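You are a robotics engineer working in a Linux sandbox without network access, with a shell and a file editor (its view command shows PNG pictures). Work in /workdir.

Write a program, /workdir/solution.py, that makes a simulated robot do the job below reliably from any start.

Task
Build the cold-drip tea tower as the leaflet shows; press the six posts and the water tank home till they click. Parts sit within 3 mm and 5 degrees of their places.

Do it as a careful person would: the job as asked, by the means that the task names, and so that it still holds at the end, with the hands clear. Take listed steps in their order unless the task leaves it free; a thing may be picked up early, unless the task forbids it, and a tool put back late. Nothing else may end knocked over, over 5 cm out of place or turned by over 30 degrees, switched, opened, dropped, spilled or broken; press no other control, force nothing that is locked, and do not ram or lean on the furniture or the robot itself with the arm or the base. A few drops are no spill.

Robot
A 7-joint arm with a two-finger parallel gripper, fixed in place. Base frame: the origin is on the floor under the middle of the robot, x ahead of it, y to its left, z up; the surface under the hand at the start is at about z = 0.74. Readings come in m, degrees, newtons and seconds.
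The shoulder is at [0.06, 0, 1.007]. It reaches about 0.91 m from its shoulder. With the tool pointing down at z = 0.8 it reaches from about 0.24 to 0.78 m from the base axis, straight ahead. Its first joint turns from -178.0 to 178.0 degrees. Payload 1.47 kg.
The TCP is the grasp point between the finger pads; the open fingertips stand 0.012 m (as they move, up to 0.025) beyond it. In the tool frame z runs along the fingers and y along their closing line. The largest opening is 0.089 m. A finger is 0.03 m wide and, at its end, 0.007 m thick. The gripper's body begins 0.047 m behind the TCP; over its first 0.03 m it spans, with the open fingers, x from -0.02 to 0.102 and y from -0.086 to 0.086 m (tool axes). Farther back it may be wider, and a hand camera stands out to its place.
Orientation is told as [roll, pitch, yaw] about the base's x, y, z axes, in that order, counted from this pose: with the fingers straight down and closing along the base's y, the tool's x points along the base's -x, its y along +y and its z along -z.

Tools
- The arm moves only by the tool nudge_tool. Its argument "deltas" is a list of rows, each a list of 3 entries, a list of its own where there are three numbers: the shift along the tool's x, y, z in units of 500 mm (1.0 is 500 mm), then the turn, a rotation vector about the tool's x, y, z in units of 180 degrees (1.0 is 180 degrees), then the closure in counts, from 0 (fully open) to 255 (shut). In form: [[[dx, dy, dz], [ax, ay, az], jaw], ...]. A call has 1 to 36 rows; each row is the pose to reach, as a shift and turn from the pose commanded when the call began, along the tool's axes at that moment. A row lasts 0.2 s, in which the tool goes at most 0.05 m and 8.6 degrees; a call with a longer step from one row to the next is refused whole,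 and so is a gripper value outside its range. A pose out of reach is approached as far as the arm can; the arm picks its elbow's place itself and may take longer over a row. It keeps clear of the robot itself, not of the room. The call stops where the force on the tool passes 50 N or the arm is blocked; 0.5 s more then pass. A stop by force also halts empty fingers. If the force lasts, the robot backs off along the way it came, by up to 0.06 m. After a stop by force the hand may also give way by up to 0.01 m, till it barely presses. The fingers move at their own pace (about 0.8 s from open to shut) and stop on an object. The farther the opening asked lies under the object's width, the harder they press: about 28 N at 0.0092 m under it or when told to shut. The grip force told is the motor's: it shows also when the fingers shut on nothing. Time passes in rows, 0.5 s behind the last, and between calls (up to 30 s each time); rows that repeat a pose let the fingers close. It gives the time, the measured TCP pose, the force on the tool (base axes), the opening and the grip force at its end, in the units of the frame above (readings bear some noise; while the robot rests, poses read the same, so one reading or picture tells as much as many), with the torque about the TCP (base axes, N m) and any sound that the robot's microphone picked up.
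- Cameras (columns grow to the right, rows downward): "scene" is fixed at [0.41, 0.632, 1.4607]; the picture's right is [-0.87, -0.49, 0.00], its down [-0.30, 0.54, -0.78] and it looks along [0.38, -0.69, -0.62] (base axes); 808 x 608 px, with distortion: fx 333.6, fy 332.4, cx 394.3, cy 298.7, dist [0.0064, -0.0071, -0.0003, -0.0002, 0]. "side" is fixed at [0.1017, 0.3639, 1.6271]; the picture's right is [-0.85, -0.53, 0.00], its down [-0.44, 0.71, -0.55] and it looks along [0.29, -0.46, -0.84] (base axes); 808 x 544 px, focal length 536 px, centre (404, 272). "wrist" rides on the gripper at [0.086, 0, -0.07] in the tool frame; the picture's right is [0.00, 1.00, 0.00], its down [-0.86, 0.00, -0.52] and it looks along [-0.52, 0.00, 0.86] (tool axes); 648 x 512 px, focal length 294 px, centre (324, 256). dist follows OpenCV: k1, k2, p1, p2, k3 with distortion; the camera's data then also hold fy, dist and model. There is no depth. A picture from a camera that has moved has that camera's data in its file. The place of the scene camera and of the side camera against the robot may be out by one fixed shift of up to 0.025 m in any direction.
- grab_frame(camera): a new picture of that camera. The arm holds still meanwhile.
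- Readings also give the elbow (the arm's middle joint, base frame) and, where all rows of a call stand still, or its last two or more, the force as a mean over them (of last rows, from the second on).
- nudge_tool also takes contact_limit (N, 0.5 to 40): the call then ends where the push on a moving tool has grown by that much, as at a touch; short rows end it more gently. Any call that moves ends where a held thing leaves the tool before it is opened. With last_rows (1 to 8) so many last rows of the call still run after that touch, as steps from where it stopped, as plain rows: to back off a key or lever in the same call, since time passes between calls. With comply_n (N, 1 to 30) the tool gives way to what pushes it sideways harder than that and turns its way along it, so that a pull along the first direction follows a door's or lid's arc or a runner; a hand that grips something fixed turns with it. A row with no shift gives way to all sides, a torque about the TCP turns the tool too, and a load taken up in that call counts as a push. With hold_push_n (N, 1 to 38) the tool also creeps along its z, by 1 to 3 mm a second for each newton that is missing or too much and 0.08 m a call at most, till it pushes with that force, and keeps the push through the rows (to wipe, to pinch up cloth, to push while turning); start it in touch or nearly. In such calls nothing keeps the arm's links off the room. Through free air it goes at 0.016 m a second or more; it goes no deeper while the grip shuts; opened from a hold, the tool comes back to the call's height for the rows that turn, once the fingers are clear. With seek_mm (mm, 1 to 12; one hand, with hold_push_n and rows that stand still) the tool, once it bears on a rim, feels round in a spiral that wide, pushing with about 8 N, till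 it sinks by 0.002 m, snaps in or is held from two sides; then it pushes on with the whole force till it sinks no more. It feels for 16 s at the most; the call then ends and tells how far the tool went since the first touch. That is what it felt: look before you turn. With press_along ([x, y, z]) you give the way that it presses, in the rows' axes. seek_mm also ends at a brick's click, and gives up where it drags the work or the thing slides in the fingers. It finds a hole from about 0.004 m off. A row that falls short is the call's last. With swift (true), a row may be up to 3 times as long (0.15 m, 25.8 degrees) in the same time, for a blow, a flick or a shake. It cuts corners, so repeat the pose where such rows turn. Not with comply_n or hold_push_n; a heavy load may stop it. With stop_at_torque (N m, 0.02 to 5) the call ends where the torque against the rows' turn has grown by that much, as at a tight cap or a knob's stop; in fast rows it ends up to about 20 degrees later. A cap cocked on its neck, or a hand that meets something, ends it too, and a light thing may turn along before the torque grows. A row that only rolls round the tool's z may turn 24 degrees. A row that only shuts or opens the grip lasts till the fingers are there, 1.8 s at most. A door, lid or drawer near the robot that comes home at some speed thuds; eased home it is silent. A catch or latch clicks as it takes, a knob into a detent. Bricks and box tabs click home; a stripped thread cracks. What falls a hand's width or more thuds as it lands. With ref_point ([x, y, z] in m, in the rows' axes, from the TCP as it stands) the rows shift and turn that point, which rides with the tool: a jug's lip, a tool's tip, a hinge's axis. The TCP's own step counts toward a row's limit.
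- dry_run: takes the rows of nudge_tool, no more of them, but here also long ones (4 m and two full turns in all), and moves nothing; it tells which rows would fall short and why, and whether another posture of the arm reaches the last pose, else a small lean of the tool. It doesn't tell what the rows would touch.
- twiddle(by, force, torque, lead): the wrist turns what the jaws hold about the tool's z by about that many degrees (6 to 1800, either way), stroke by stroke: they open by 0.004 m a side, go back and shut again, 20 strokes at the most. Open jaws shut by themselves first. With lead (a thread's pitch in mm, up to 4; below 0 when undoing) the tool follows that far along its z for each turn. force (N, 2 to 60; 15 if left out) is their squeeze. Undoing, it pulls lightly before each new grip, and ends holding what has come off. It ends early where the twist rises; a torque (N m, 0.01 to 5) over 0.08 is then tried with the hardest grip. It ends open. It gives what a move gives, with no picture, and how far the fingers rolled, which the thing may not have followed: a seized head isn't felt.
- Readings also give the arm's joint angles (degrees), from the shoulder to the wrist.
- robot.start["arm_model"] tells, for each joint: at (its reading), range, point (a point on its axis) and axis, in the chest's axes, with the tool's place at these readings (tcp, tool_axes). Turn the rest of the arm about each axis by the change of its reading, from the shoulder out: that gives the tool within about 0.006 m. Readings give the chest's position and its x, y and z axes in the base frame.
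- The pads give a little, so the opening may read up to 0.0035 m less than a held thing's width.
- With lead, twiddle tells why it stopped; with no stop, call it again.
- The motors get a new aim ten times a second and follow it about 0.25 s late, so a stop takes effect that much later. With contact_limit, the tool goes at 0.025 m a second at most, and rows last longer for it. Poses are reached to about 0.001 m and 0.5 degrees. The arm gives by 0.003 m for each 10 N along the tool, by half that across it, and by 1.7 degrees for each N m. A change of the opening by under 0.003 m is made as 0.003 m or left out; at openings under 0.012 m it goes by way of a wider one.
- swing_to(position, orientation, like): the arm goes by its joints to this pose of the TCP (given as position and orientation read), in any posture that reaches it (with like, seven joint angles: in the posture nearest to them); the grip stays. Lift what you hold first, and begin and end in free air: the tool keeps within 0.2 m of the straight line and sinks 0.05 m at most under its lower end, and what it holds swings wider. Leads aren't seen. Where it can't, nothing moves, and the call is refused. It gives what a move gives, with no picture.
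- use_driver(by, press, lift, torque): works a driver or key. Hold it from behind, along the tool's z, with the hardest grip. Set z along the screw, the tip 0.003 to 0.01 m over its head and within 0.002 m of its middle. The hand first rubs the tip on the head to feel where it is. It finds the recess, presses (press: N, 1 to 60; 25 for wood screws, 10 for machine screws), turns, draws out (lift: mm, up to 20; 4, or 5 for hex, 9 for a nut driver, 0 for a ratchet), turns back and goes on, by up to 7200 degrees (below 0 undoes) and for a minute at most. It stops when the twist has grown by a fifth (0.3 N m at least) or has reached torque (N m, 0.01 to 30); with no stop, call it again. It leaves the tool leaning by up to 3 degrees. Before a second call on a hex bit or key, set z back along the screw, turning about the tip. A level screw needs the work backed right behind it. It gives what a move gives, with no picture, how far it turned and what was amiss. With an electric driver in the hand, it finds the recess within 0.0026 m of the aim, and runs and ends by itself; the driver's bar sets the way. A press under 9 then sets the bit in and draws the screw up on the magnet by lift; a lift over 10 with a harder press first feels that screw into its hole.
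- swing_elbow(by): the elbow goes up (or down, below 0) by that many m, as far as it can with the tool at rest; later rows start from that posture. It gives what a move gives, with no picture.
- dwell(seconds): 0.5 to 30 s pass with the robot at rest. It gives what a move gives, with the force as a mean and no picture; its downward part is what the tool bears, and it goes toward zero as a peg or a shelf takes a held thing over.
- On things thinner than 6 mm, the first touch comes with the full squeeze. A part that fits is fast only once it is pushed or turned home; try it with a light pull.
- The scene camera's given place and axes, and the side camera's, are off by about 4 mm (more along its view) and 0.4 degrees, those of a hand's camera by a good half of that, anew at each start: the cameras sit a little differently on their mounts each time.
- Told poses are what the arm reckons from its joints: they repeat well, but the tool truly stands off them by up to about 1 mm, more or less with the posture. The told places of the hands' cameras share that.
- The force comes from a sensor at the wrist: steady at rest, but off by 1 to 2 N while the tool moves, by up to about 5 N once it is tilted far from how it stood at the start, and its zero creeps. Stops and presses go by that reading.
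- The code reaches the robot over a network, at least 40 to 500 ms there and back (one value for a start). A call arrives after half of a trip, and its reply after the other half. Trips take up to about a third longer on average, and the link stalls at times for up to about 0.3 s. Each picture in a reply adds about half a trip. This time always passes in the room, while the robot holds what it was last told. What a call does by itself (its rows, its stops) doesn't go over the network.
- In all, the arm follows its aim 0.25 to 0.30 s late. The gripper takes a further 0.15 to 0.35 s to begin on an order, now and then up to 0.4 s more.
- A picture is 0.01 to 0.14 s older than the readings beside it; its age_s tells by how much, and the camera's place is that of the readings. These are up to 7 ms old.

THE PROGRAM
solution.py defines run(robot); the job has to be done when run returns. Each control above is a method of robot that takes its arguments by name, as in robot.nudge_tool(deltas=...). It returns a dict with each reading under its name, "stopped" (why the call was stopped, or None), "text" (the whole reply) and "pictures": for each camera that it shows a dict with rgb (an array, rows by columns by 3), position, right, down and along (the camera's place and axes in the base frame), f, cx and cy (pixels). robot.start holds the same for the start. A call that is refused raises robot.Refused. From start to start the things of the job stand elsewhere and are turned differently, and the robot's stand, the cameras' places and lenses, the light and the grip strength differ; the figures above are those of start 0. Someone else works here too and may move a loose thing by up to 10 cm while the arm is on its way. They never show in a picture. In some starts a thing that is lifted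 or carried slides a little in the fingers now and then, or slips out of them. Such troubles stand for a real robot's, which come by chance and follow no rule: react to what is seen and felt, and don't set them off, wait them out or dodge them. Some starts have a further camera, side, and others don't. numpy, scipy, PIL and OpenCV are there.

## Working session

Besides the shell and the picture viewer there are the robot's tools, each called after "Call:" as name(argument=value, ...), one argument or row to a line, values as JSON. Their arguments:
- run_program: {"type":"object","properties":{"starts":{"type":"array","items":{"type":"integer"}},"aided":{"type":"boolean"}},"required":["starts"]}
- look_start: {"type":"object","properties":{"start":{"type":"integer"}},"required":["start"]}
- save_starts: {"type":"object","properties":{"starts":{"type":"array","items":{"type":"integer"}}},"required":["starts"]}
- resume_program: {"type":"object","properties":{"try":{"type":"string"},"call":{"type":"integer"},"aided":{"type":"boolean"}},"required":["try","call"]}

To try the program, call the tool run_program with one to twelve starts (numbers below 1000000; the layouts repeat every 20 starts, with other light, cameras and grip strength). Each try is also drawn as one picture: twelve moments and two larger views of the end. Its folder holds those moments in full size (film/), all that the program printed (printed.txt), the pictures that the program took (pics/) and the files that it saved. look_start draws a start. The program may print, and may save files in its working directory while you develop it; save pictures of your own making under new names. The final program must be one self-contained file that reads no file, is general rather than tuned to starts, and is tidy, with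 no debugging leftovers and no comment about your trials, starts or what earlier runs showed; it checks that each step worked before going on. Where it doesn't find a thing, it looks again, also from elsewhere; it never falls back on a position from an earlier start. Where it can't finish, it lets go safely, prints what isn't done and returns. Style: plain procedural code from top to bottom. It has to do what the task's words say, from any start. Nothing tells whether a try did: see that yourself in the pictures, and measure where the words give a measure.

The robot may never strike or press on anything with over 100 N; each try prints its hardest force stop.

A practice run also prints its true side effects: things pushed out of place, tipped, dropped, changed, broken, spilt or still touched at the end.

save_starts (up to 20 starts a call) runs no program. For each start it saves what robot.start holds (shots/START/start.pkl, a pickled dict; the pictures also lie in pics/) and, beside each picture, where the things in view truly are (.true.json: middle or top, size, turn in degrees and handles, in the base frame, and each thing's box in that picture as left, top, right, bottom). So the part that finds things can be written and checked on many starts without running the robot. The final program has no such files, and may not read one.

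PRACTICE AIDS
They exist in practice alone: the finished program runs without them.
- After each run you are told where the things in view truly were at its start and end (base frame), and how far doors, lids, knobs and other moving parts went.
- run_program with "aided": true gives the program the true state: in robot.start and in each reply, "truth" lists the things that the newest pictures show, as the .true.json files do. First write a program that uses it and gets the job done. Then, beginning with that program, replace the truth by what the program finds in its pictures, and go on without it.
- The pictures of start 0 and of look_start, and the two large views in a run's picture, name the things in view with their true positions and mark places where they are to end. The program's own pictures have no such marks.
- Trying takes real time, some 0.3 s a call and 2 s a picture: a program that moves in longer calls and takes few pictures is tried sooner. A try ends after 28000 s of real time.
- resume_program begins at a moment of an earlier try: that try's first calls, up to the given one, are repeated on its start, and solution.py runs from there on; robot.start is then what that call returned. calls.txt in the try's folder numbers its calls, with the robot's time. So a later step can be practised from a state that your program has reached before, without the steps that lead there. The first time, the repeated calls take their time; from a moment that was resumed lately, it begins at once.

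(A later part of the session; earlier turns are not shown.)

```bash
cd /workdir; ls; wc -l src/*; cat build.sh
```

```text
a.py
a2.py
a3.py
a4.py
a5.py
a6.py
base.py
build.sh
cal4.pkl
cg0.pkl
cg1.pkl
col.pkl
crops.py
dev.py
drops.txt
ed.py
exp_assemble0.py
found20.pkl
found21.pkl
found22.pkl
found23.pkl
found24.pkl
found25.pkl
found26.pkl
found27.pkl
found28.pkl
found29.pkl
found30.pkl
found31.pkl
found32.pkl
found33.pkl
found34.pkl
found35.pkl
found36.pkl
found37.pkl
found38.pkl
found39.pkl
g.py
geo.py
gt.pkl
hand.pkl
hand.py
hand2.pkl
hand3.pkl
hand3.py
m1.py
m2.py
m3.py
main.py
meas.py
mont.py
o1.txt
o2.txt
p4.pkl
pics
resume.txt
runs
seat.pkl
shots
show.py
solution.py
src
src_v18
src_v19
src_v20
src_v21
start0
t1.py
t2.py
t3.py
t4.py
t5.py
t6.py
t7.py
t8.py
tab.py
u1.py
u10.py
u11.py
u12.py
u13.py
u14.py
u15.py
u16.py
u17.py
u18.py
u19.py
u2.py
u20.py
u21.py
u22.py
u23.py
u24.py
u25.py
u3.py
u4.py
u5.py
u6.py
u7.py
u8.py
u9.py
v
   85 src/a_head.py
   73 src/b_arm.py
  191 src/c_shapes.py
  129 src/d_sight.py
  275 src/e_find.py
   85 src/f_room.py
  205 src/g_move.py
  169 src/h_locate.py
  122 src/i_plan.py
  326 src/j_work.py
   38 src/x_collect.py
   22 src/x_swing.py
   87 src/z_debug.py
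   44 src/z_drop.py
   23 src/z_test.py
 1874 total
cd /workdir; cat src/[a-w]_*.py $1 > solution.py; python -m pyflakes solution.py 2>/dev/null; python -c "exec(open('solution.py').read())"
```

```bash
cd /workdir; cat src/a_head.py src/b_arm.py src/c_shapes.py
```

```text
"""Builds the cold-drip tea tower.

Lengths are in mm, angles in degrees, and poses are 4x4 matrices in the base frame.
"""
import warnings
from contextlib import suppress
from types import SimpleNamespace

import cv2
import numpy as np
from scipy import ndimage
from scipy.spatial import cKDTree
from scipy.spatial.transform import Rotation

warnings.filterwarnings("ignore", "Gimbal lock")  # any of the equal sets of angles will do

S = SimpleNamespace()  # what is known about the robot and the bench; run() fills it in


class Trouble(Exception):
    """A step did not work as intended."""


# ---------------------------------------------------------------- poses

UP = np.array([0.0, 0.0, 1.0])
HAND_DOWN = np.diag([-1.0, 1.0, -1.0, 1.0])


def pose(at=(0, 0, 0), turn=(0, 0, 0)):
    """Pose(s) from a place and a rotation vector."""
    at, turn = np.broadcast_arrays(np.array(at, float), np.array(turn, float))
    T = np.zeros(at.shape[:-1] + (4, 4))
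    T[..., :3, :3] = Rotation.from_rotvec(np.radians(turn).reshape(-1, 3)).as_matrix().reshape(at.shape + (3,))
    T[..., :3, 3] = at
    T[..., 3, 3] = 1
    return T


def spin(angle):
    return pose(turn=np.multiply.outer(angle, UP))


def pitch(angle):
    return pose(turn=np.multiply.outer(angle, (0, 1, 0)))


def inv(T):
    return np.linalg.inv(T)


def apply(T, points):
    return points @ np.swapaxes(T[..., :3, :3], -1, -2) + T[..., None, :3, 3]


def turn_of(T):
    """Rotation vector(s) of pose(s)."""
    vectors = Rotation.from_matrix(T[..., :3, :3].reshape(-1, 3, 3)).as_rotvec()
    return np.degrees(vectors).reshape(T.shape[:-2] + (3,))


def dot(a, b):
    return np.einsum("...i,...i", a, b)


def norm(vectors):
    return np.sqrt(dot(vectors, vectors))


def unit(vectors):
    return vectors / (norm(vectors)[..., None] + 1e-9)


def angle_between(a, b):
    return np.degrees(np.arccos(np.clip(dot(unit(a), unit(b)), -1, 1)))


def heading(angle):
    """Level unit vector(s)."""
    angle = np.radians(angle)
    return np.stack([np.cos(angle), np.sin(angle), 0 * angle], -1)


def bearing(vectors):
    return np.degrees(np.arctan2(vectors[..., 1], vectors[..., 0]))


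# ---------------------------------------------------------------- the arm

WRIST_CAMERA = pose((86, 0, -70.3)) @ pitch(-31.13) @ spin(90)
FULL_OPENING = 89.0


def learn_arm(start):
    model = start["arm_model"]
    S.zero = np.array(model["at"])
    S.limits = np.array(model["range"]) + (4, -4)
    S.limits[3, 0] = 32  # keeps the elbow bent
    chest = 1000 * np.array(start["chest position"])
    S.pivots = 1000 * np.array(model["point"]) + chest
    S.axes = unit(np.array(model["axis"]))
    S.twists = np.zeros((7, 4, 4))
    S.twists[:, :3, :3] = np.cross(np.eye(3), S.axes[:, None])
    S.twists[:, :3, 3] = np.cross(S.pivots, S.axes)
    S.tool_at_zero = pose(1000 * np.array(model["tcp"]) + chest)
    S.tool_at_zero[:3, :3] = Rotation.from_matrix(np.array(model["tool_axes"]).T).as_matrix()
    S.shoulder = S.pivots[1]


def forward(q):
    """Tool pose, joint places and joint axes for joint angles of any leading shape."""
    angles = np.radians(q - S.zero)[..., None, None]
    turns = np.eye(4) + np.sin(angles) * S.twists + (1 - np.cos(angles)) * (S.twists @ S.twists)
    for j in range(1, 7):
        turns[..., j, :, :] = turns[..., j - 1, :, :] @ turns[..., j, :, :]
    pivots = (turns[..., :3, :3] @ S.pivots[..., None])[..., 0] + turns[..., :3, 3]
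    axes = (turns[..., :3, :3] @ S.axes[..., None])[..., 0]
    return turns[..., 6, :, :] @ S.tool_at_zero, pivots, axes


def solve_from(targets, q):
    """Joint angles near q for each target, and whether they reach it."""
    q = np.array(np.broadcast_to(q, (len(targets), 7)), float)
    ease = np.array([1, 1, 0.3, 1, 1, 1, 1])
    missing = np.arange(len(q))
    for _ in range(40):
        tool, pivots, axes = forward(q[missing])
        turn = np.radians(turn_of(targets[missing] @ inv(tool)))
        error = np.hstack([targets[missing, :3, 3] - tool[:, :3, 3], 300 * turn])
        J = np.concatenate([np.cross(axes, tool[:, None, :3, 3] - pivots), 300 * axes], 2) * ease[:, None]
        step = ease * (J @ np.linalg.solve(np.swapaxes(J, 1, 2) @ J + 100 * np.eye(6), error[..., None]))[..., 0]
        step /= np.maximum(1, np.abs(step).max(1, keepdims=True) / 0.4)
        q[missing] = np.clip(q[missing] + np.degrees(step), *S.limits.T)
        missing = missing[norm(error) > 0.5]
        if not len(missing):
            break
    return q, ~np.isin(np.arange(len(q)), missing)


def strain(q):
    """How awkward a posture is: twisted, stretched out, folded up, or with a straight wrist."""
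    twist = (q[..., 2] / 90) ** 2 + (q[..., 4] / 120) ** 2 + (q[..., 6] / 150) ** 6
    elbow = (np.maximum(0, np.abs(q[..., 3] - 100) - 50) / 20) ** 2
    return twist + elbow + (np.maximum(0, 20 - np.abs(q[..., 5])) / 10) ** 2


def solve(targets):
    """The easiest posture for each target, and its strain (infinite where there is none)."""
    count = len(targets)
    seeds = np.tile([0.0, 10, 0, 100, 0, 60, 0], (3, count, 1))
    seeds[2, :, 5] = -30
    seeds[..., 0] = bearing(targets[:, :3, 3] - 200 * targets[:, :3, 2] - S.shoulder)
    for k, seed in enumerate(seeds):
        roll = bearing((inv(forward(seed)[0]) @ targets)[:, :3, 0])
        seed[:, 6] = np.clip(roll - 360 * np.sign(roll) * (k == 1), -160, 160)
    q, reached = solve_from(np.tile(targets, (3, 1, 1)), seeds.reshape(-1, 7))
    cost = np.where(reached, strain(q), np.inf).reshape(3, count)
    return q.reshape(3, count, 7)[cost.argmin(0), np.arange(count)], cost.min(0)


# ---------------------------------------------------------------- the parts' shapes

# Turned parts: corners (radius, height) from the bottom up and back to the axis,
# and one letter per stretch between them for what it is made of.
SKINS = dict(o="oak", w="walnut", b="brass", a="amber", s="steel", u="blue", k="cork", h="white", d="dark", g="glass")
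OUTLINES = {
    "foot": ([(0, 0), (86, 0), (86, 22), (27.4, 22), (27.4, 15), (0, 15)], "ooooo"),
    "carafe": ([(0, 0), (26.5, 0), (26.5, 45), (19.7, 61.5), (19.8, 72), (21, 78), (0, 78)], "gggkg-"),
    "thick post": ([(0, 0), (5.2, 0), (6, 3), (6, 10.2), (10.1, 10.2), (10.35, 13), (10.35, 105), (10.1, 108.2),
                    (3.4, 108.3), (3.4, 118.3), (1.8, 122), (0, 122)], "ooowwwwwbbb"),
    "thin post": ([(0, 0), (3.7, 0), (4.5, 3), (4.5, 10.2), (7.1, 10.2), (7.35, 13), (7.35, 89), (7.1, 92.2),
                   (3.4, 92.3), (3.4, 102.3), (1.8, 106), (0, 106)], "ooowwwwwbbb"),
    "amber glass": ([(0, 0), (13.8, 0), (13.8, 22.4), (26, 22.4), (26, 70), (23.2, 70), (23.2, 26.4), (11.6, 26), (0, 26)],
                    "-aaaaaa-"),
    "infuser": ([(0, 0), (22.5, 0), (22.5, 35), (27, 35), (27, 47), (24.5, 47), (24.3, 38), (20.4, 38), (20.4, 3), (0, 3)],
                "sssssssss"),
    "dish": ([(0, 0), (2.5, 0), (23.7, 0), (23.7, 7.5), (26.9, 7.5), (26.8, 16.8), (2.5, 8), (0, 8)], "duuuuud"),
    "nozzle": ([(0, 0), (3, 0), (7, 9), (7, 21), (14.9, 21), (14.9, 42), (8.35, 42), (8.35, 28), (0, 28)], "bbbbbbbb"),
    "tank": ([(0, 0), (7.9, 0), (7.9, 12.5), (29, 21.8), (29.2, 63.8), (29.2, 70), (26.2, 70), (26.2, 23.2),
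              (0, 14)], "ggggh---"),
    "lid": ([(0, 0), (25.3, 0), (25.3, 7.5), (29.4, 7.5), (29.4, 11.3), (7.3, 13), (8.8, 24.5), (7.5, 27), (0, 27)],
            "wwwwwbbb"),
    "knob": ([(0, 21), (4.7, 21), (4.7, 27), (0, 27)], "ddd"),
}
KNOB_POSE = pose((0, 0, 27)) @ pitch(90)  # on the nozzle
# Shelves: radius of the hub, and distance to the middle of an arm's round end.
SHELVES = {"large shelf": (33, 70), "small shelf": (26, 47)}
SHELF_HEIGHT, ARM_RADIUS = 15.0, 14.0
# Holes: distance from the axis, radius and the heights at which they show.
HOLES = {
    "foot": [(68, 6.35, [22])],
    "large shelf": [(0, 14.85, [0, 15]), (46, 4.8, [15]), (68, 4.2, [0, 15])],
    "small shelf": [(0, 7.85, [0, 15]), (46, 4.25, [0, 15])],
}
CLEAR = ("carafe", "tank")
KEYED = (*HOLES, "nozzle")  # the parts that are not alike all round
FIELD_STEP, FIELD_MARGIN = 0.25, 25


def revolve(rows, count):
    """Copies of samples (each a few vectors) spread round the z axis."""
    rows = np.array(rows, float)
    turns = spin(np.arange(count) * 360 / count)[:, None, :3, :3]
    return (rows @ np.swapaxes(turns, -1, -2)).reshape(-1, *rows.shape[1:])


def lathe(corners, skins):
    """Samples and distance function of a turned piece.

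    An edge sample is a point, the edge's direction and the normals of the two faces that meet there;
    only where the surface is smooth, and shows as an outline, are these two nearly equal.
    A face sample is a point, its normal, and comes with a skin.
    """
    corners = np.insert(np.array(corners, float), 1, 0, axis=1)
    ways = unit(np.diff(corners, axis=0))
    normals = np.cross((0, 1, 0), ways)
    edges, faces, face_skins = [], [], []
    for k, skin in enumerate(skins):
        start, end = corners[k:k + 2]
        if k and (skin != skins[k - 1] or ways[k] @ ways[k - 1] < 0.9):
            count = 48 if skins[k - 1:k + 1].count("d") == 1 else int(np.clip(1.6 * start[0], 12, 72))
            edges.append(revolve([[start, (0, 1, 0), normals[k - 1], normals[k] / 2]], count))
        count = int(np.ceil(norm(end - start) / 4))
        for point in start + (end - start) * (np.arange(count)[:, None] + 0.5) / count:
            if skin != "-":
                faces.append(revolve([[point, normals[k]]], int(np.ceil(1.5 * point[0])) + 2))
                face_skins += [skin] * len(faces[-1])
                if abs(ways[k, 2]) > 0.3:
                    edges.append(revolve([[point, ways[k], *apply(spin(np.array([2.5, -2.5])), normals[k:k + 1])[:, 0]]], 72))
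    low = -corners[:, 0].max() - FIELD_MARGIN, -FIELD_MARGIN
    size = np.array([-2 * low[0], corners[:, 2].max() + 2 * FIELD_MARGIN]) / FIELD_STEP
    section = np.vstack([corners[:, ::2], corners[::-1, ::2] * (-1, 1)])
    solid = cv2.fillPoly(np.zeros(size[::-1].astype(int), np.uint8), [np.int32(np.round((section - low) / FIELD_STEP))], 1)
    field = FIELD_STEP * (cv2.distanceTransform(1 - solid, cv2.DIST_L2, 0) - cv2.distanceTransform(solid, cv2.DIST_L2, 0))

    def distance(points):
        cells = (np.stack([norm(points[..., :2]), points[..., 2]], -1) - low) / FIELD_STEP
        inner = np.clip(cells, 0, size - 2)
        return pick_pixels(field, inner) + FIELD_STEP * norm(cells - inner)

    return np.vstack(edges), np.vstack(faces), face_skins, distance


def shelf(hub, reach):
    """Samples and distance function of a three-armed shelf."""
    def flat_distance(points):
        radius = np.hypot(points[..., 0], points[..., 1])
        arm = radius[..., None] * heading((bearing(points) + 60) % 120 - 60)
        return np.minimum(radius - hub, np.hypot(np.maximum(arm[..., 0] - reach, 0), arm[..., 1]) - ARM_RADIUS)

    def distance(points):
        both = np.stack([flat_distance(points), np.abs(points[..., 2] - SHELF_HEIGHT / 2) - SHELF_HEIGHT / 2], -1)
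        return norm(np.maximum(both, 0)) + np.minimum(both.max(-1), 0)

    rim = [(hub * way, way) for way in heading(np.arange(4.0, 120, 8))]
    rim += [((reach, 0, 0) + ARM_RADIUS * way, way) for way in heading(np.arange(-90.0, 91, 18))]
    rim += [((x, side * ARM_RADIUS, 0), (0, side, 0)) for x in range(reach - 4, 0, -4) for side in (1, -1)]
    rim = revolve(rim, 3)
    points, out = rim[flat_distance(rim[:, 0]) > -0.01].transpose(1, 0, 2)
    grid = np.mgrid[-90:90:4, -90:90:4, :1].reshape(3, -1).T
    grid = grid[flat_distance(grid) < -1]
    edges, faces = [], []
    for height, way in ((0, -UP), (SHELF_HEIGHT, UP)):
        edges.append(np.stack([points + height * UP, np.cross(UP, out), out, way + 0 * out], 1))
        faces.append(np.stack([grid + height * UP, way + 0 * grid], 1))
        faces.append(np.stack([points + height * UP - 2 * way, out], 1))
    faces = np.vstack(faces)
    return np.vstack(edges), faces, ["o"] * len(faces), distance


def make_shape(kind):
    edges, faces, skins, distance = shelf(*SHELVES[kind]) if kind in SHELVES else lathe(*OUTLINES[kind])
    skins = np.array(skins)
    for offset, radius, heights in HOLES.get(kind, []):
        for height in heights:
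            ring = revolve([[(radius, 0, height), (0, 1, 0), UP if height else -UP, (-1, 0, 0)]], 24)
            ring[:, 0, 0] += offset
            edges = np.vstack([edges, revolve(ring, 3 if offset else 1)])
        for way in heading(np.array([0.0, 120, 240])):
            skins[norm((faces[:, 0] - offset * way)[:, :2]) < radius] = "d" if offset else "g"
    if kind == "nozzle":
        knob_edges, knob_faces, knob_skins, knob_distance = lathe(*OUTLINES["knob"])
        body_distance = distance
        edges = np.vstack([edges, carry(KNOB_POSE, knob_edges)])
        faces = np.vstack([faces, carry(KNOB_POSE, knob_faces)])
        skins = np.append(skins, knob_skins)

        def distance(points):
            return np.minimum(body_distance(points), knob_distance(apply(inv(KNOB_POSE), points)))

    middle = UP * faces[:, 0, 2].mean()
    chance = np.random.default_rng(0)
    order = chance.permutation(len(faces))
    return SimpleNamespace(edges=chance.permutation(edges), faces=faces[order], distance=distance, middle=middle,
                           skins=np.array([list(SKINS).index(s) for s in skins[order]]),
                           radius=norm(edges[:, 0] - middle).max())


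def carry(T, samples):
    """Samples (a point and some directions each) moved by a pose."""
    moved = samples @ T[:3, :3].T
    moved[:, 0] += T[:3, 3]
    return moved


SHAPES = {kind: make_shape(kind) for kind in (*OUTLINES, *SHELVES)}


def make_part(kind, T):
    """A part; once it is built in, its place is its pose in the foot's frame, and its step the one that put it there."""
    return SimpleNamespace(kind=kind, shape=SHAPES[kind], pose=T, place=None, step=None, score=0.0)


def middle_of(part):
    return apply(part.pose, part.shape.middle[None])[0]


def surface_of(part, count=None):
    return apply(part.pose, part.shape.faces[:count, 0])


def distance_to(parts, points, limit=5.0):
    """Distance from points to the nearest of the parts, up to a limit."""
    nearest = np.full(points.shape[:-1], limit)
    for part in parts:
        near = norm(points - middle_of(part)) < part.shape.radius + limit
        if near.any():
            nearest[near] = np.minimum(nearest[near], part.shape.distance(apply(inv(part.pose), points[near])))
    return nearest


def fingertip(opening):
    """How far the fingertips stand beyond the TCP."""
    return np.sqrt(55.0 ** 2 - (opening / 2 - 9.0) ** 2) - 30.0


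def hand_balls(opening):
    """The hand as balls (x, y, z, radius) in the tool frame, for one opening or for each of several."""
    if np.ndim(opening):
        openings, which = np.unique(opening, return_inverse=True)
        return np.array([hand_balls(one) for one in openings])[which]
    y, z = opening / 2, fingertip(opening)
    half = [(x, y + out, z - back, 2) for x in np.linspace(-13, 13, 5) for out in (2, 5.5) for back in (2, 7)]
    half += [(x, y + out, z - back, 4) for x in (-11, -4, 4, 11) for out in (4, 12) for back in (13, 21, 29, 37, 45)]
    half += [(0, y + 11, z - 52, 12), (0, y + 21, z - 61, 12), (0, y + 32, z - 72, 12), (0, (y + 30) / 2, (z - 110) / 2, 12)]
    half += [(3.5, out, height, 24) for out in (10, 30) for height in (-68, -95, -125)]
    half += [(97, 9, -82, 19)]
    whole = [(-42, 0, -100, 24), (55, 0, -110, 12), (75, 0, -98, 12), (0, 0, -165, 40), (0, -38, -168, 18), (0, 0, -205, 40)]
    return np.vstack([half, np.multiply(half, (1, -1, 1, 1)), whole])
```

```bash
cd /workdir; cat src/f_room.py src/g_move.py
```

```text
# ---------------------------------------------------------------- free space

CELL, LEVELS = 8, 42
MAST = np.array([-100.0, 190.0])  # the upright of the robot's own stand
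BLOCKED = 100  # costs from here on mean that something would be touched


def map_clutter(views, parts):
    """Maps what else stands on the bench: space is free where the bench or one of the parts shows behind it."""
    spots = bench_spots(S.shoulder, 2 * (REACH + 100) // CELL, CELL)
    heights = np.full(spots.shape[:2], LEVELS)
    bare = np.minimum(*(distance_to(parts, spots + height * UP, 20.0) for height in (8, 28))) < 14
    for view in views:
        free = cv2.erode(np.uint8(likeness(view, "bench") > 100), np.ones((3, 3)))
        bare |= pick_pixels(free, project(view, spots)[0]) > 0
        for part in parts:
            pixels, depths = project(view, surface_of(part))
            for pixel, depth in zip(pixels[depths > 100].astype(int).tolist(), depths[depths > 100]):
                cv2.circle(free, pixel, int(5 * view.focal / depth + 2), 1, -1)
        free *= view.open
        for level in range(LEVELS):
            left = heights > level
            clear = pick_pixels(free, project(view, spots[left] + level * CELL * UP)[0])
            heights[left] = np.where(clear, level, heights[left])
    heights = ndimage.grey_opening(np.maximum(heights, 2 * ~bare), 2)
    bench = ndimage.binary_opening(heights == 0, iterations=3)
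    middle = len(heights) / 2
    on_the_way = [middle + share * (np.indices(heights.shape) - middle) for share in np.arange(0.2, 1, 0.04)]
    beyond_edge = np.any([bench[tuple(cells.astype(int))] for cells in on_the_way], 0)
    solid = np.arange(LEVELS + 10) < (heights * beyond_edge)[..., None]
    S.clutter = CELL * (ndimage.distance_transform_edt(~solid) - ndimage.distance_transform_edt(solid) - 0.5)
    S.spots, S.room = spots, CELL * ndimage.distance_transform_edt(heights == 0)


def clutter_distance(points):
    if S.clutter is None:
        return np.full(points.shape[:-1], np.inf)
    cells = np.clip(np.round((points - S.spots[0, 0]) / CELL).astype(int), 0, np.array(S.clutter.shape) - 1)
    return S.clutter[cells[..., 0], cells[..., 1], cells[..., 2]]


def crowding(points, radii, parts):
    """Cost of sets of balls for coming near the bench, the robot's own uprights, the clutter, past bumps and the parts."""
    def gap_cost(distances):
        gap = np.clip((distances - radii).min(-1), 0, 30)
        return (6 - gap / 5) / (gap + 2) + BLOCKED * (gap < 0.5)

    column = norm(points[..., :2] - S.shoulder[:2]) - 75 + 10 * np.maximum(0, points[..., 2] - S.shoulder[2] - 100)
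    cost = gap_cost(np.minimum(column, norm(points[..., :2] - MAST) - 50))
    cost += np.interp((points[..., 2] - radii).min(-1) - S.table, (0.4, 0.5, 3), (BLOCKED, 6, 0))
    cost += np.minimum(15 - (clutter_distance(points) - radii).min(-1), 60).clip(0) ** 2 / 60
    for bumps in S.bumps:
        cost += 25 * ((bumps.query(points, distance_upper_bound=np.max(radii) + 1)[0] - radii).min(-1) < 1)
    for part in parts:
        cost += gap_cost(distance_to([part], points, np.max(radii) + 30.0))
    return cost


def arm_cost(q, parts):
    """Cost of postures for how near the forearm and the wrist come to things."""
    _, pivots, axes = forward(q)
    elbow, wrist, flange = pivots[..., 3, :], pivots[..., 5, :], pivots[..., 6, :]
    points = [elbow, wrist, (wrist + flange) / 2] + [wrist - back * axes[..., 4, :] for back in (70, 140, 210, 280)]
    return crowding(np.stack(points, -2), np.array([70, 60, 55, 52, 52, 52, 55]), parts)


def hand_cost(tools, opening, parts, margin=0, held=None):
    """Cost of tool poses for how near the hand, and a held part, come to things."""
    balls = hand_balls(opening)
    if held:
        balls = np.vstack([balls, np.insert(apply(S.grip, held.shape.faces[:200, 0]), 3, 1, axis=1)])
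    return crowding(apply(tools, balls[..., :3]), balls[..., 3] + margin, parts)


def others_than(*some):
    return [part for part in S.parts if not any(part is one for one in some)]


def sight_cost(tools, point, parts):
    """1 for each tool pose from which the parts hide a point from the hand's camera, else 0."""
    rays = unit((tools @ WRIST_CAMERA)[:, None, :3, 3] - point)
    screens = [part for part in parts if part.kind not in CLEAR]
    return 1.0 * (distance_to(screens, point + np.arange(8, 200, 4)[:, None] * rays).min(1) < 1)


# ---------------------------------------------------------------- moving and looking

BACK = 55  # from how far the hand comes in


def note(reply):
    """Keeps the readings of a reply, and notices when the held part is gone."""
    S.tool = pose(1000 * np.array(reply["position"]))
    S.tool[:3, :3] = Rotation.from_euler("xyz", reply["orientation"], degrees=True).as_matrix() @ HAND_DOWN[:3, :3]
    S.q = np.array(reply["joint angles"])
    S.opening = 1000 * reply["opening"]
    S.clicked |= "snap" in str(reply.get("heard"))
    if S.held:
        S.held.pose = S.tool @ S.grip
        if S.opening < S.width - 7:
            give_up_grip()
    return reply


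def give_up_grip():
    """The held part has slipped out: draws the hand back, and expects the part where it would have fallen."""
    part = S.held
    part.score = 0.0
    let_go(S.width + 10)
    if norm((part.pose - S.origin)[:2, 3]) < 10:
        part.pose = S.origin
    elif norm((part.pose - S.parts[0].pose)[:2, 3]) > 100:
        part.pose = pose((S.table - surface_of(part)[:, 2].min()) * UP) @ part.pose
    raise Trouble(f"the {part.kind} slipped out of the fingers")


def follow(changes, **options):
    """Takes the tool through poses, told from where it is now; tells why it was stopped, if it was."""
    rows = [[(change[:3, 3] / 500).tolist(), (turn_of(change) / 180).tolist(), S.jaw] for change in changes]
    return note(S.robot.nudge_tool(deltas=rows, **options))["stopped"]


def shares_of(change, step, rest=0):
    """How far a change of pose has got in each row, at no more than step per row and with rows of rest at the end."""
    count = int(np.clip(np.ceil(max(norm(change[:3, 3]) / step, norm(turn_of(change)) / 5)), 1, 36 - rest))
    return np.minimum(np.arange(1, count + rest + 1) / count, 1)[:, None]


def move(target, step=30.0, rest=0, **options):
    """Moves the tool in a straight line."""
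    change = inv(S.tool) @ target
    shares = shares_of(change, step, rest)
    return follow(pose(shares * change[:3, 3], shares * turn_of(change)), **options)


def set_jaw(opening):
    S.jaw = int(np.clip(255 * (1 - opening / FULL_OPENING), 0, 255))
    move(S.tool, rest=1)


def let_go(opening):
    """Opens the hand and draws it back."""
    S.held = None
    set_jaw(opening)
    move(S.tool @ pose(-BACK * UP), step=12)


def push(force, **options):
    """Pushes straight down with a force."""
    way = (-UP @ S.tool[:3, :3]).tolist()
    return move(S.tool, rest=5, hold_push_n=force, press_along=way, **options)


def settle(target):
    """Corrects what the arm fell short of the target."""
    for _ in range(4):
        off = inv(S.tool) @ target
        if norm(off[:3, 3]) < 0.35 and norm(turn_of(off)) < 0.25:
            break
        move(S.tool @ pose(0.7 * off[:3, 3], 0.7 * turn_of(off)))


def approach(target, way, stages, limit=6):
    """Feels its way to the target from the given distances along a direction; tells whether it touched something."""
    for distance in stages:
        stage = pose(distance * way) @ target
        if move(stage, step=max(1.5, norm(stage[:3, 3] - S.tool[:3, 3]) / 5), contact_limit=limit):
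            return True
    return False


def swing(q, halvings=3):
    """Moves the joints straight to q, in shorter swings where a long one is refused."""
    target = forward(q)[0]
    angles = Rotation.from_matrix((target @ HAND_DOWN)[:3, :3]).as_euler("xyz", degrees=True)
    try:
        reply = S.robot.swing_to(position=(target[:3, 3] / 1000).tolist(), orientation=angles.tolist(), like=q.tolist())
    except S.robot.Refused:
        if not halvings:
            raise
        swing((S.q + q) / 2, halvings - 1)
        return swing(q, halvings - 1)
    if note(reply)["stopped"]:
        raise Trouble("the arm was stopped on its way")


def carry_to(q):
    """Like swing, but at a gentle pace, unless the wrist gets too straight for that."""
    postures = S.q + shares_of(inv(S.tool) @ forward(q)[0], 20) * (q - S.q)
    if np.abs(postures[:, 5]).min() > 15:
        with suppress(S.robot.Refused):
            if follow(inv(S.tool) @ forward(postures)[0]):
                raise Trouble("the arm was stopped on its way")
            if np.abs(S.q - q).max() < 8:
                return
    swing(q)


def split(corners, step):
    """Postures along a path through the joint space, about step degrees apart."""
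    postures = []
    for start, end in zip(corners, corners[1:]):
        count = int(np.ceil(np.abs((end - start) / (1, 1, 1, 1, 1.5, 1.5, 3)).max() / step))
        postures += list(np.linspace(start, end, count + 1)[1:])
    return np.array(postures or corners[-1:])


def raised(q, level):
    """The posture with the tool at a level or above it, drawn in as far as that takes."""
    tool = forward(q)[0]
    if tool[2, 3] > level - 20:
        return q
    inwards = -heading(bearing(tool[:3, 3] - S.shoulder))
    postures, reached = solve_from(pose((level - tool[2, 3]) * UP + np.arange(0, 300, 40)[:, None] * inwards) @ tool, q)
    return postures[reached.argmax()]


def path_cost(path):
    """Cost of a path for its length, its height, and for coming nearer to things than it must at its ends."""
    postures, parts = split([S.q, *path], 2), others_than(S.held)
    tools = forward(postures)[0]
    margin = np.minimum(norm(tools[:, :3, 3] - tools[0, :3, 3]), norm(tools[:, :3, 3] - tools[-1, :3, 3]))
    crowded = hand_cost(tools, S.opening, parts, np.minimum(margin / 5, 15)[:, None], S.held) + arm_cost(postures, parts)
    unavoidable = np.maximum(np.minimum.accumulate(crowded), np.minimum.accumulate(crowded[::-1])[::-1])
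    return (crowded - unavoidable).max() + 2 * (crowded > BLOCKED).sum() + len(postures) / 100 + tools[:, 2, 3].mean() / 400


def travel(goal):
    """Takes the arm through free air to a posture, by the best way that the robot accepts."""
    for choice in range(3):
        paths = [[S.q, raised(S.q, level), raised(goal, level), goal] for level in S.table + np.arange(150, 480, 45)]
        middle = np.array([(S.q[0] + goal[0]) / 2, -15, 0, 85, 0, 85, (S.q[6] + goal[6]) / 2])
        paths = [split(path, 40) for path in paths + [[*path[:2], middle, *path[2:]] for path in paths[::3]]]
        cost, path = sorted(zip(map(path_cost, paths), paths), key=lambda option: option[0])[choice]
        if cost > BLOCKED / 2:
            break
        with suppress(S.robot.Refused):
            for posture in path:
                (carry_to if S.held else swing)(posture)
            return
    raise Trouble("there is no free way for the arm")


def snap():
    """A view from the hand's camera, once the arm has come to rest."""
    note(S.robot.dwell(seconds=0.5))
    return make_view(S.robot.grab_frame(camera="wrist")["pictures"]["wrist"], S.opening)


def survey():
    """Views of the whole bench, from two rings of places above it; other places after each failure."""
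    shift = (0, 8, -8, 4, -4)[S.failures % 5]
    inner = [(side + shift, 480, 450, 15) for side in np.linspace(-85, 105, 9)]
    outer = [(side + shift, 670, 420, 31) for side in np.linspace(-75, 95, 8)]
    views = []
    for side, radius, height, tilt in inner + outer[::-1] if S.q[0] < 10 else inner[::-1] + outer:
        camera = pose((*S.shoulder[:2], S.table + height) + radius * heading(side))
        q, cost = solve((camera @ spin(side + 180) @ pitch(tilt) @ HAND_DOWN @ pose(-WRIST_CAMERA[:3, 3]))[None])
        if cost[0] + hand_cost(forward(q)[0], S.opening, S.parts, 20)[0] < BLOCKED:
            try:
                travel(q[0])
            except Trouble:
                continue
            views.append(snap())
    return views


def look_at(point, parts, count=2, distance=220):
    """Close views of a point, from different sides and past the given parts."""
    turns = (spin(np.arange(0.0, 360, 15))[:, None] @ pitch(np.arange(-30.0, 76, 15))).reshape(-1, 4, 4) @ HAND_DOWN
    sight = pitch(-20)[:3, 2]
    turns = np.vstack([turns @ pose(-far * sight - WRIST_CAMERA[:3, 3]) for far in (distance, distance + 70)])
    tools, rays = pose(point) @ turns, turns[:, :3, :3] @ sight
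    q, costs = solve(tools)
    costs += ((angle_between(rays, -UP) - 32) / 20) ** 2 + 3 * sight_cost(tools, point, parts) + norm(turns[:, :3, 3]) / 70
    costs += hand_cost(tools, S.opening, others_than(S.held), 20, S.held) + arm_cost(q, others_than(S.held))
    views = []
    for _ in range(count + 3):
        best = (costs + np.abs((q - S.q) / (1, 1, 1, 1, 1, 1, 3)).max(1) / 100).argmin()
        if len(views) == count or costs[best] > BLOCKED:
            break
        try:
            travel(q[best])
            views.append(snap())
        except Trouble:
            costs[best] = np.inf
        costs += 4 * np.maximum(0, 1 - angle_between(rays, rays[best]) / 55)
    return views
```

```bash
cd /workdir; cat src/h_locate.py src/i_plan.py
```

```text
# ---------------------------------------------------------------- keeping track of the parts

SEARCH_ORDER = ("large shelf", "small shelf", "lid", *["thick post"] * 3, *["thin post"] * 3, "infuser", "nozzle", "tank",
                "dish", "amber glass", "carafe")
SURE = 0.56  # a score that nothing but the right part gets


def is_good(part):
    """Whether a part's score will do. Glass shows less well, and a little less will do once looking again has not helped."""
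    return part.score > (0.3 if part.kind in CLEAR else 0.41) - 0.03 * (S.failures > 3)


def tower():
    """The foot and what has been built on it."""
    return [part for part in S.parts if part.place is not None]


def set_tower(foot_pose):
    for part in tower():
        part.pose = foot_pose @ part.place


def inspect(part, radius=130):
    """Takes a close look where the part should be and updates its pose and score; gives the views."""
    others, before = others_than(part), middle_of(part)
    views = look_at(before, others, distance=max(220, 3.2 * part.shape.radius))
    rate(part, views, others)
    for any_way in (False, True):
        if views and (part.score < (0.6, SURE)[any_way] or S.failures and not any_way):
            for found in search(part.kind, views, others, before, 40 if is_good(part) else radius, any_way)[:1]:
                if found.score > part.score + 0.02:
                    part.pose, part.score = found.pose, found.score
    return views


def find(kind, views):
    """A part of a kind that the views show and that is not known yet, if any; doubts are settled by a close look."""
    guesses, best = [], None
    for guess in search(kind, views, S.parts, S.shoulder, REACH):
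        if len(guesses) < 4 and guess.score > (best.score if best else 0.2) and not overlaps(guess, guesses):
            guesses.append(guess)
            if guess.score < SURE:
                inspect(guess, 50)
            best = max(filter(is_good, guesses), key=lambda part: part.score, default=None)
    return best


def find_foot(views):
    """Finds the foot exactly, and with it the bench's height and how the camera sits on the hand."""
    foot = find("foot", views)
    if not foot:
        raise Trouble("the foot is not to be found")
    views = look_at(middle_of(foot), [], 4, 270) + best_views(views, middle_of(foot), foot.shape.radius, 6)
    for spreads in ((6, 4, 3, 2), (2, 1.4, 1, 0.7, 0.7)):
        fit = refine([foot], views, foot.pose, (8, 8, 8, 0.01, 0.01, 5), spreads, mount_play=np.repeat([3, 0.5], 3))
    if fit < 0.4:
        raise Trouble("the foot cannot be made out")
    foot.place, S.table = np.eye(4), foot.pose[2, 3]
    S.parts.append(foot)


def fit_tower(views, starts, spreads):
    """Fits the tower to the views from the best of some poses of the foot, the first if they are alike; tells how well."""
    foot, fits = S.parts[0], []
    for start in starts:
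        set_tower(pose((S.table - start[2, 3]) * UP) @ levelled(start, start[:3, 3]))
        fits.append((refine(tower(), views, foot.pose, (5, 5, 0.3, 0.01, 0.01, 4), spreads) - 0.02 * bool(fits), foot.pose))
    fit, best = max(fits, key=lambda fit: fit[0])
    set_tower(best)
    return fit


def find_tower():
    """Finds the tower again after it has been moved; a part that has been knocked off it counts as loose again."""
    foot = S.parts[0]
    for _ in range(3):
        views = look_at(middle_of(foot), tower()[1:], 3, 330)
        fit_tower(views, [foot.pose] + [found.pose for found in search("foot", views, [], middle_of(foot), 130)[:2]], (3, 2))
        fit_tower(views, foot.pose @ spin(np.arange(0.0, 360, 8)), (4, 2))
        if fit_tower(views, [foot.pose], (3, 2, 1.4, 1)) > 0.42:
            break
    else:
        raise Trouble("the tower cannot be made out")
    for part in tower()[1:]:
        fit = refine([make_part(part.kind, part.pose)], views, part.pose, np.repeat([0.7, 0.01], 3), (2, 1), others_than(part))
        if 0 < fit < 0.3 and not part.step.clicks:
            part.place, part.step, part.score = None, None, 0.0
            raise Trouble(f"the {part.kind} has come off the tower")


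def take_stock():
    """Maps the bench, and finds all parts that are not known or no longer where they were."""
    set_jaw(14)
    views = survey()
    learn_green(views)
    map_clutter(views, tower())
    if S.parts:
        find_tower()
    else:
        find_foot(views)
    for part in others_than(*tower()):
        rate(part, views, others_than(part))
    S.parts = [part for part in S.parts if part.place is not None or is_good(part)]
    wanted = list(SEARCH_ORDER)
    for part in S.parts[1:]:
        wanted.remove(part.kind)
    for kind in wanted:
        S.parts += filter(None, [find(kind, views)])
    map_clutter(views, S.parts)
    S.in_doubt = False


def likely_slides(view, edges, pads, swings):
    """The slides and turns between the pads that bring edges onto those in the view, and how likely each is as such."""
    slides, turns = np.mgrid[-18:19, :1, -20:17].reshape(3, -1).T, np.arange(-40.0, 41, 2)
    changes = pads @ pose(slides) @ pitch(turns)[:, None] @ inv(pads)
    sideways = np.abs(slides[:, 0]) + np.abs(turns)[:, None]
    odds = 1.06 + 0.018 * (sideways + 0.3 * np.abs(slides[:, 2])) + (0 if swings else np.minimum(0.05 * sideways, 0.2))
    image, layers = edge_likeness(view, 1), layers_of(view, edges[:, 0], edges[:, 0] + edges[:, 1])
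    scores = odds ** -0.4
    for row, some in zip(scores, changes):
        columns, rows = np.int32(project(view, apply(some, edges[:, 0]))[0].T + 0.5)
        row *= image[layers[:, None], rows.clip(0, image.shape[1] - 1), columns.clip(0, image.shape[2] - 1)].mean(0)
    scores *= scores == ndimage.maximum_filter(scores.reshape(len(turns), 37, 37), 3).reshape(scores.shape)
    best = np.unravel_index(np.argsort(-scores, None)[:12], scores.shape)
    return zip(changes[best], 1 / odds[best])


def check_grip(view):
    """Updates how the held part sits in the fingers, and tells whether that could be made out.

    A part that hangs straight has little cause to move but down.
    """
    part, start = S.held, view.tool @ S.grip
    swings = part.kind in SHELVES or tilt_of(S.origin) > 10
    pads = view.tool @ pose((fingertip(S.width) - 8) * UP) @ pitch(bearing(view.tool[2, [2, 0]]))
    play = (0.3, 0.3, 0.3, 0.1, 0.3, 0.1) if swings else (0.15, 0.3, 0.7, 0.1, 0.1, 0.1)
    part.pose = start
    edges, fits = visible_edges(view, [part], tower()), []
    if len(edges) < 20:
        return True
    for change, chance in [(np.eye(4), 1), *likely_slides(view, edges[:120], pads, swings)]:
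        part.pose = change @ start
        fit = refine([part], [view], pads, play, (3, 2, 1.4, 1), tower())
        shown = len(visible_edges(view, [part], tower())) / len(edges)
        fits.append((fit * chance * min(1, shown / 0.85) ** 0.5, fit, part.pose))
    _, fit, part.pose = max(fits, key=lambda fit: fit[0])
    if part.kind == "nozzle":
        refine([part], [view], part.pose, (0.01, 0.01, 0.01, 0.01, 0.01, 4))
    S.grip = inv(view.tool) @ part.pose
    return fit > (0.27 if part.kind in CLEAR else 0.35)


def check_tower(view, step, loose):
    """Updates the tower's pose from a view, going by the parts that take the step's part; tells whether it is in place."""
    foot, before = S.parts[0], S.parts[0].pose
    fit = refine(tower(), [view], foot.pose, (2, 2, 0.2, 0.01, 0.01, 1), (5, 3, 2, 1.4, 1), [loose])
    if fit < 0.35:
        set_tower(before)
        return False
    bases = [part for part in tower() if part.kind == step.base]
    screens = [part for part in tower() if part.kind != step.base] + [loose]
    turn = 0.01 if step.base not in (*HOLES, "thick post", "thin post") else 0.3
    refine(bases, [view], foot.pose, (0.5, 0.5, 0.1, 0.01, 0.01, turn), (2, 1.4, 1), screens)
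    moved = bases[0].pose @ inv(bases[0].place)
    set_tower(pose((S.table - moved[2, 3]) * UP) @ levelled(moved, moved[:3, 3]))
    return True


# ---------------------------------------------------------------- planning grasps

# Where the fingers can take a part, the best place first:
# its width there, the height, and how far the fingertips reach past that point.
GRIPS = {
    "carafe": [(53, 38, 10), (53, 36, 5)],
    "thick post": [(21, 90, 14), (21, 70, 5), (21, 35, 5)],
    "thin post": [(15, 78, 14), (15, 64, 4), (15, 30, 4)],
    "large shelf": [(28, 8, 5), (28, 13, 5), (28, 3, 5)],
    "small shelf": [(28, 8, 5), (28, 13, 5)],
    "amber glass": [(52, 57, 12), (52, 62, 6), (52, 35, 6)],
    "infuser": [(54, 42, 5), (54, 45, 3), (45, 15, 8)],
    "dish": [(54, 13, 4), (54, 16, 3), (54, 8.5, 4)],
    "nozzle": [(30, 35, 9), (30, 38, 5), (30, 27, 5)],
    "tank": [(58, 47, 16), (58, 58, 10)],
    "lid": [(17.5, 22, 7), (17.5, 25, 4), (59, 9, 5)],
}
ARM_GRIPS = {"large shelf": 50, "small shelf": 44}  # how far out a shelf's arm is held
# How a part may be put aside, as a tilt and a turn about its axis. From a slant it tips over by itself,
# which serves to right a part that lies upside down.
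LEANS = {kind: [(0, 0), (90, 0)] for kind in GRIPS}
LEANS.update({kind: [(0, 0), (-35, 0), (-55, 0), (-75, 0)] for kind in (*SHELVES, "dish", "lid")})
LEANS.update(nozzle=[(90, 70), (90, -70), (120, 180)], tank=[(90, 0)])
GAPS, GAP_COSTS = (22, 10, 5), (0, 1.5, 5)  # by how much the open hand is wider than the part
ALL_ROUND = spin(np.arange(0.0, 360, 15))
THREE_WAYS = spin(np.array([0.0, 120, 240]))


def grasps_of(kind):
    """Tool poses in a part's frame from which the hand can close on it, the part's widths there, and their costs."""
    turns = ALL_ROUND[::12] if kind in SHELVES else ALL_ROUND if kind == "nozzle" else ALL_ROUND[:1]
    choices = [(rank, side, width, pose((ARM_GRIPS.get(kind, 0), 0, height)) @ turn @ pitch(tilt) @ HAND_DOWN
                @ pose((side, 0, depth - fingertip(width))))
               for rank, (width, height, depth) in enumerate(GRIPS[kind]) for side in ((0, -10, 10) if rank else (0,))
               for turn in turns for tilt in range(-165, 181, 15)]
    ranks, sides, widths, grasps = map(np.array, zip(*choices))
    slant = angle_between((grasps @ WRIST_CAMERA)[:, :3, 3], UP)  # seen end-on, a slide in the fingers hardly shows
    costs = ranks ** 2 + np.abs(sides) / 4 + (180 - tilt_of(grasps)) / 30 + np.maximum(0, 36 - slant) / 8
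    for gap, back in ((2, 0), (GAPS[1], 10), (GAPS[1], 25)):
        balls = hand_balls(widths + gap)
        clearances = SHAPES[kind].distance(apply(grasps @ pose(-back * UP), balls[..., :3])) - balls[..., 3]
        costs += BLOCKED * (clearances.min(1) < 0)
    if kind == "nozzle":
        costs += np.abs(grasps[:, 0, 1])
    return grasps[costs < BLOCKED], widths[costs < BLOCKED], costs[costs < BLOCKED]


def same_poses(kind):
    """Turns that leave a part looking the same."""
    return THREE_WAYS if kind in SHELVES else ALL_ROUND[:1] if kind == "nozzle" else ALL_ROUND


def access(tools, widths, parts, lift):
    """For tool poses of any leading shape: the cost of closing or opening the hand there, coming in from behind
    and lifting by so much; the posture; and the opening to come in with."""
    shape = tools.shape[:-2]
    tools, widths = tools.reshape(-1, 4, 4), np.broadcast_to(widths, shape).ravel()
    costs, postures, openings = np.full(len(tools), np.inf), np.zeros((len(tools), 7)), np.zeros(len(tools))
    usable = np.flatnonzero(tools[:, 2, 2] < 0.1)
    if len(usable):
        usable = usable[hand_cost(tools[usable], widths[usable], []) < BLOCKED]
    if len(usable):
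        q, cost = solve(tools[usable])
        usable, q, cost = usable[cost < np.inf], q[cost < np.inf], cost[cost < np.inf]
    if len(usable):
        tools, widths = tools[usable], widths[usable]
        for away in (tools @ pose(-BACK * UP), pose(lift * UP) @ tools):
            other, reached = solve_from(away, q)
            cost += np.where(reached, np.abs(other - q).max(1) / 40 + strain(other) / 4, np.inf)
        ways = [extra + np.max([hand_cost(tools @ pose(-back * UP), widths + gap, parts) for back in (0, 20, BACK)], 0)
                for gap, extra in zip(GAPS, GAP_COSTS)]
        lifted = np.max([hand_cost(pose(height * UP) @ tools, widths, parts) for height in (0, lift / 2, lift)], 0)
        costs[usable] = cost + arm_cost(q, parts) + np.maximum(np.min(ways, 0), lifted)
        postures[usable], openings[usable] = q, widths + np.take(GAPS, np.argmin(ways, 0))
    return costs.reshape(shape), postures.reshape(*shape, 7), openings.reshape(shape)


def goals_of(step):
    """The poses that a step's part may have in the tower."""
    return S.parts[0].pose @ step.place @ (THREE_WAYS if step.kind in KEYED else ALL_ROUND)


def resting_places(part):
    """For some clear patches of the bench: the poses in which a part may be put aside there, each with a like one."""
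    spots = S.spots[::3, ::3]
    room = np.minimum(S.room[::3, ::3], distance_to(others_than(part), spots + 15 * UP, 150.0)) - part.shape.radius
    costs = np.abs(norm((spots - S.shoulder)[..., :2]) - 480) / 3 - np.minimum(room, 60) + norm(spots - middle_of(part)) / 20
    costs[room < 15] = np.inf
    turns = np.vstack([ALL_ROUND[::2] @ pitch(tilt) @ spin(turn) for tilt, turn in LEANS[part.kind]]) @ pose(-part.shape.middle)
    turns[:, 2, 3] -= apply(turns, part.shape.edges[:, 0])[..., 2].min(1)
    for _ in range(3):
        if costs.min() < np.inf:
            spot = spots.reshape(-1, 3)[costs.argmin()]
            costs[norm(spots - spot) < 100] = np.inf
            yield (pose(spot) @ turns)[:, None] @ same_poses(part.kind)[::12]


def plan(part, step, parts, aside=False):
    """The best way to take a part, past the given ones: straight to its place, or else aside for a new grasp."""
    grasps, widths, grasp_costs = grasps_of(part.kind)
    starts = part.pose @ same_poses(part.kind)
    taking, postures, openings = access(starts[:, None] @ grasps, widths, parts, 40)
    first = taking.min(0) + grasp_costs / 3 + S.failures * S.chance.random(len(grasps))
    last = access(goals_of(step)[:, None] @ grasps, widths, parts, step.depth + 30)[0].min(0) + grasp_costs
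    options = [(BLOCKED * aside + first + last, None)]
    if options[0][0].min() > first.min() + 12 and first.min() < BLOCKED:
        useful = np.minimum(first, last) < BLOCKED
        for rests in resting_places(part):
            resting = np.full((len(rests), len(grasps)), np.inf)
            resting[:, useful] = access(rests[:, :, None] @ grasps[useful], widths[useful], parts, 40)[0].min(1)
            tilts = np.round(tilt_of(rests[:, :1]))
            afterwards = np.where(tilts % 90, 12 + last.min(), (resting + last).min(1, keepdims=True))
            totals = 6 + first + resting + afterwards + tilts / 45
            best = totals.min(1).argmin()
            options.append((totals[best], rests[best]))
    totals, rest = min(options, key=lambda option: option[0].min())
    grasp = totals.argmin()
    start = taking[:, grasp].argmin()
    return SimpleNamespace(cost=totals[grasp], start=starts[start], grasp=grasps[grasp], width=widths[grasp], rest=rest,
                           posture=postures[start, grasp], opening=openings[start, grasp])
```

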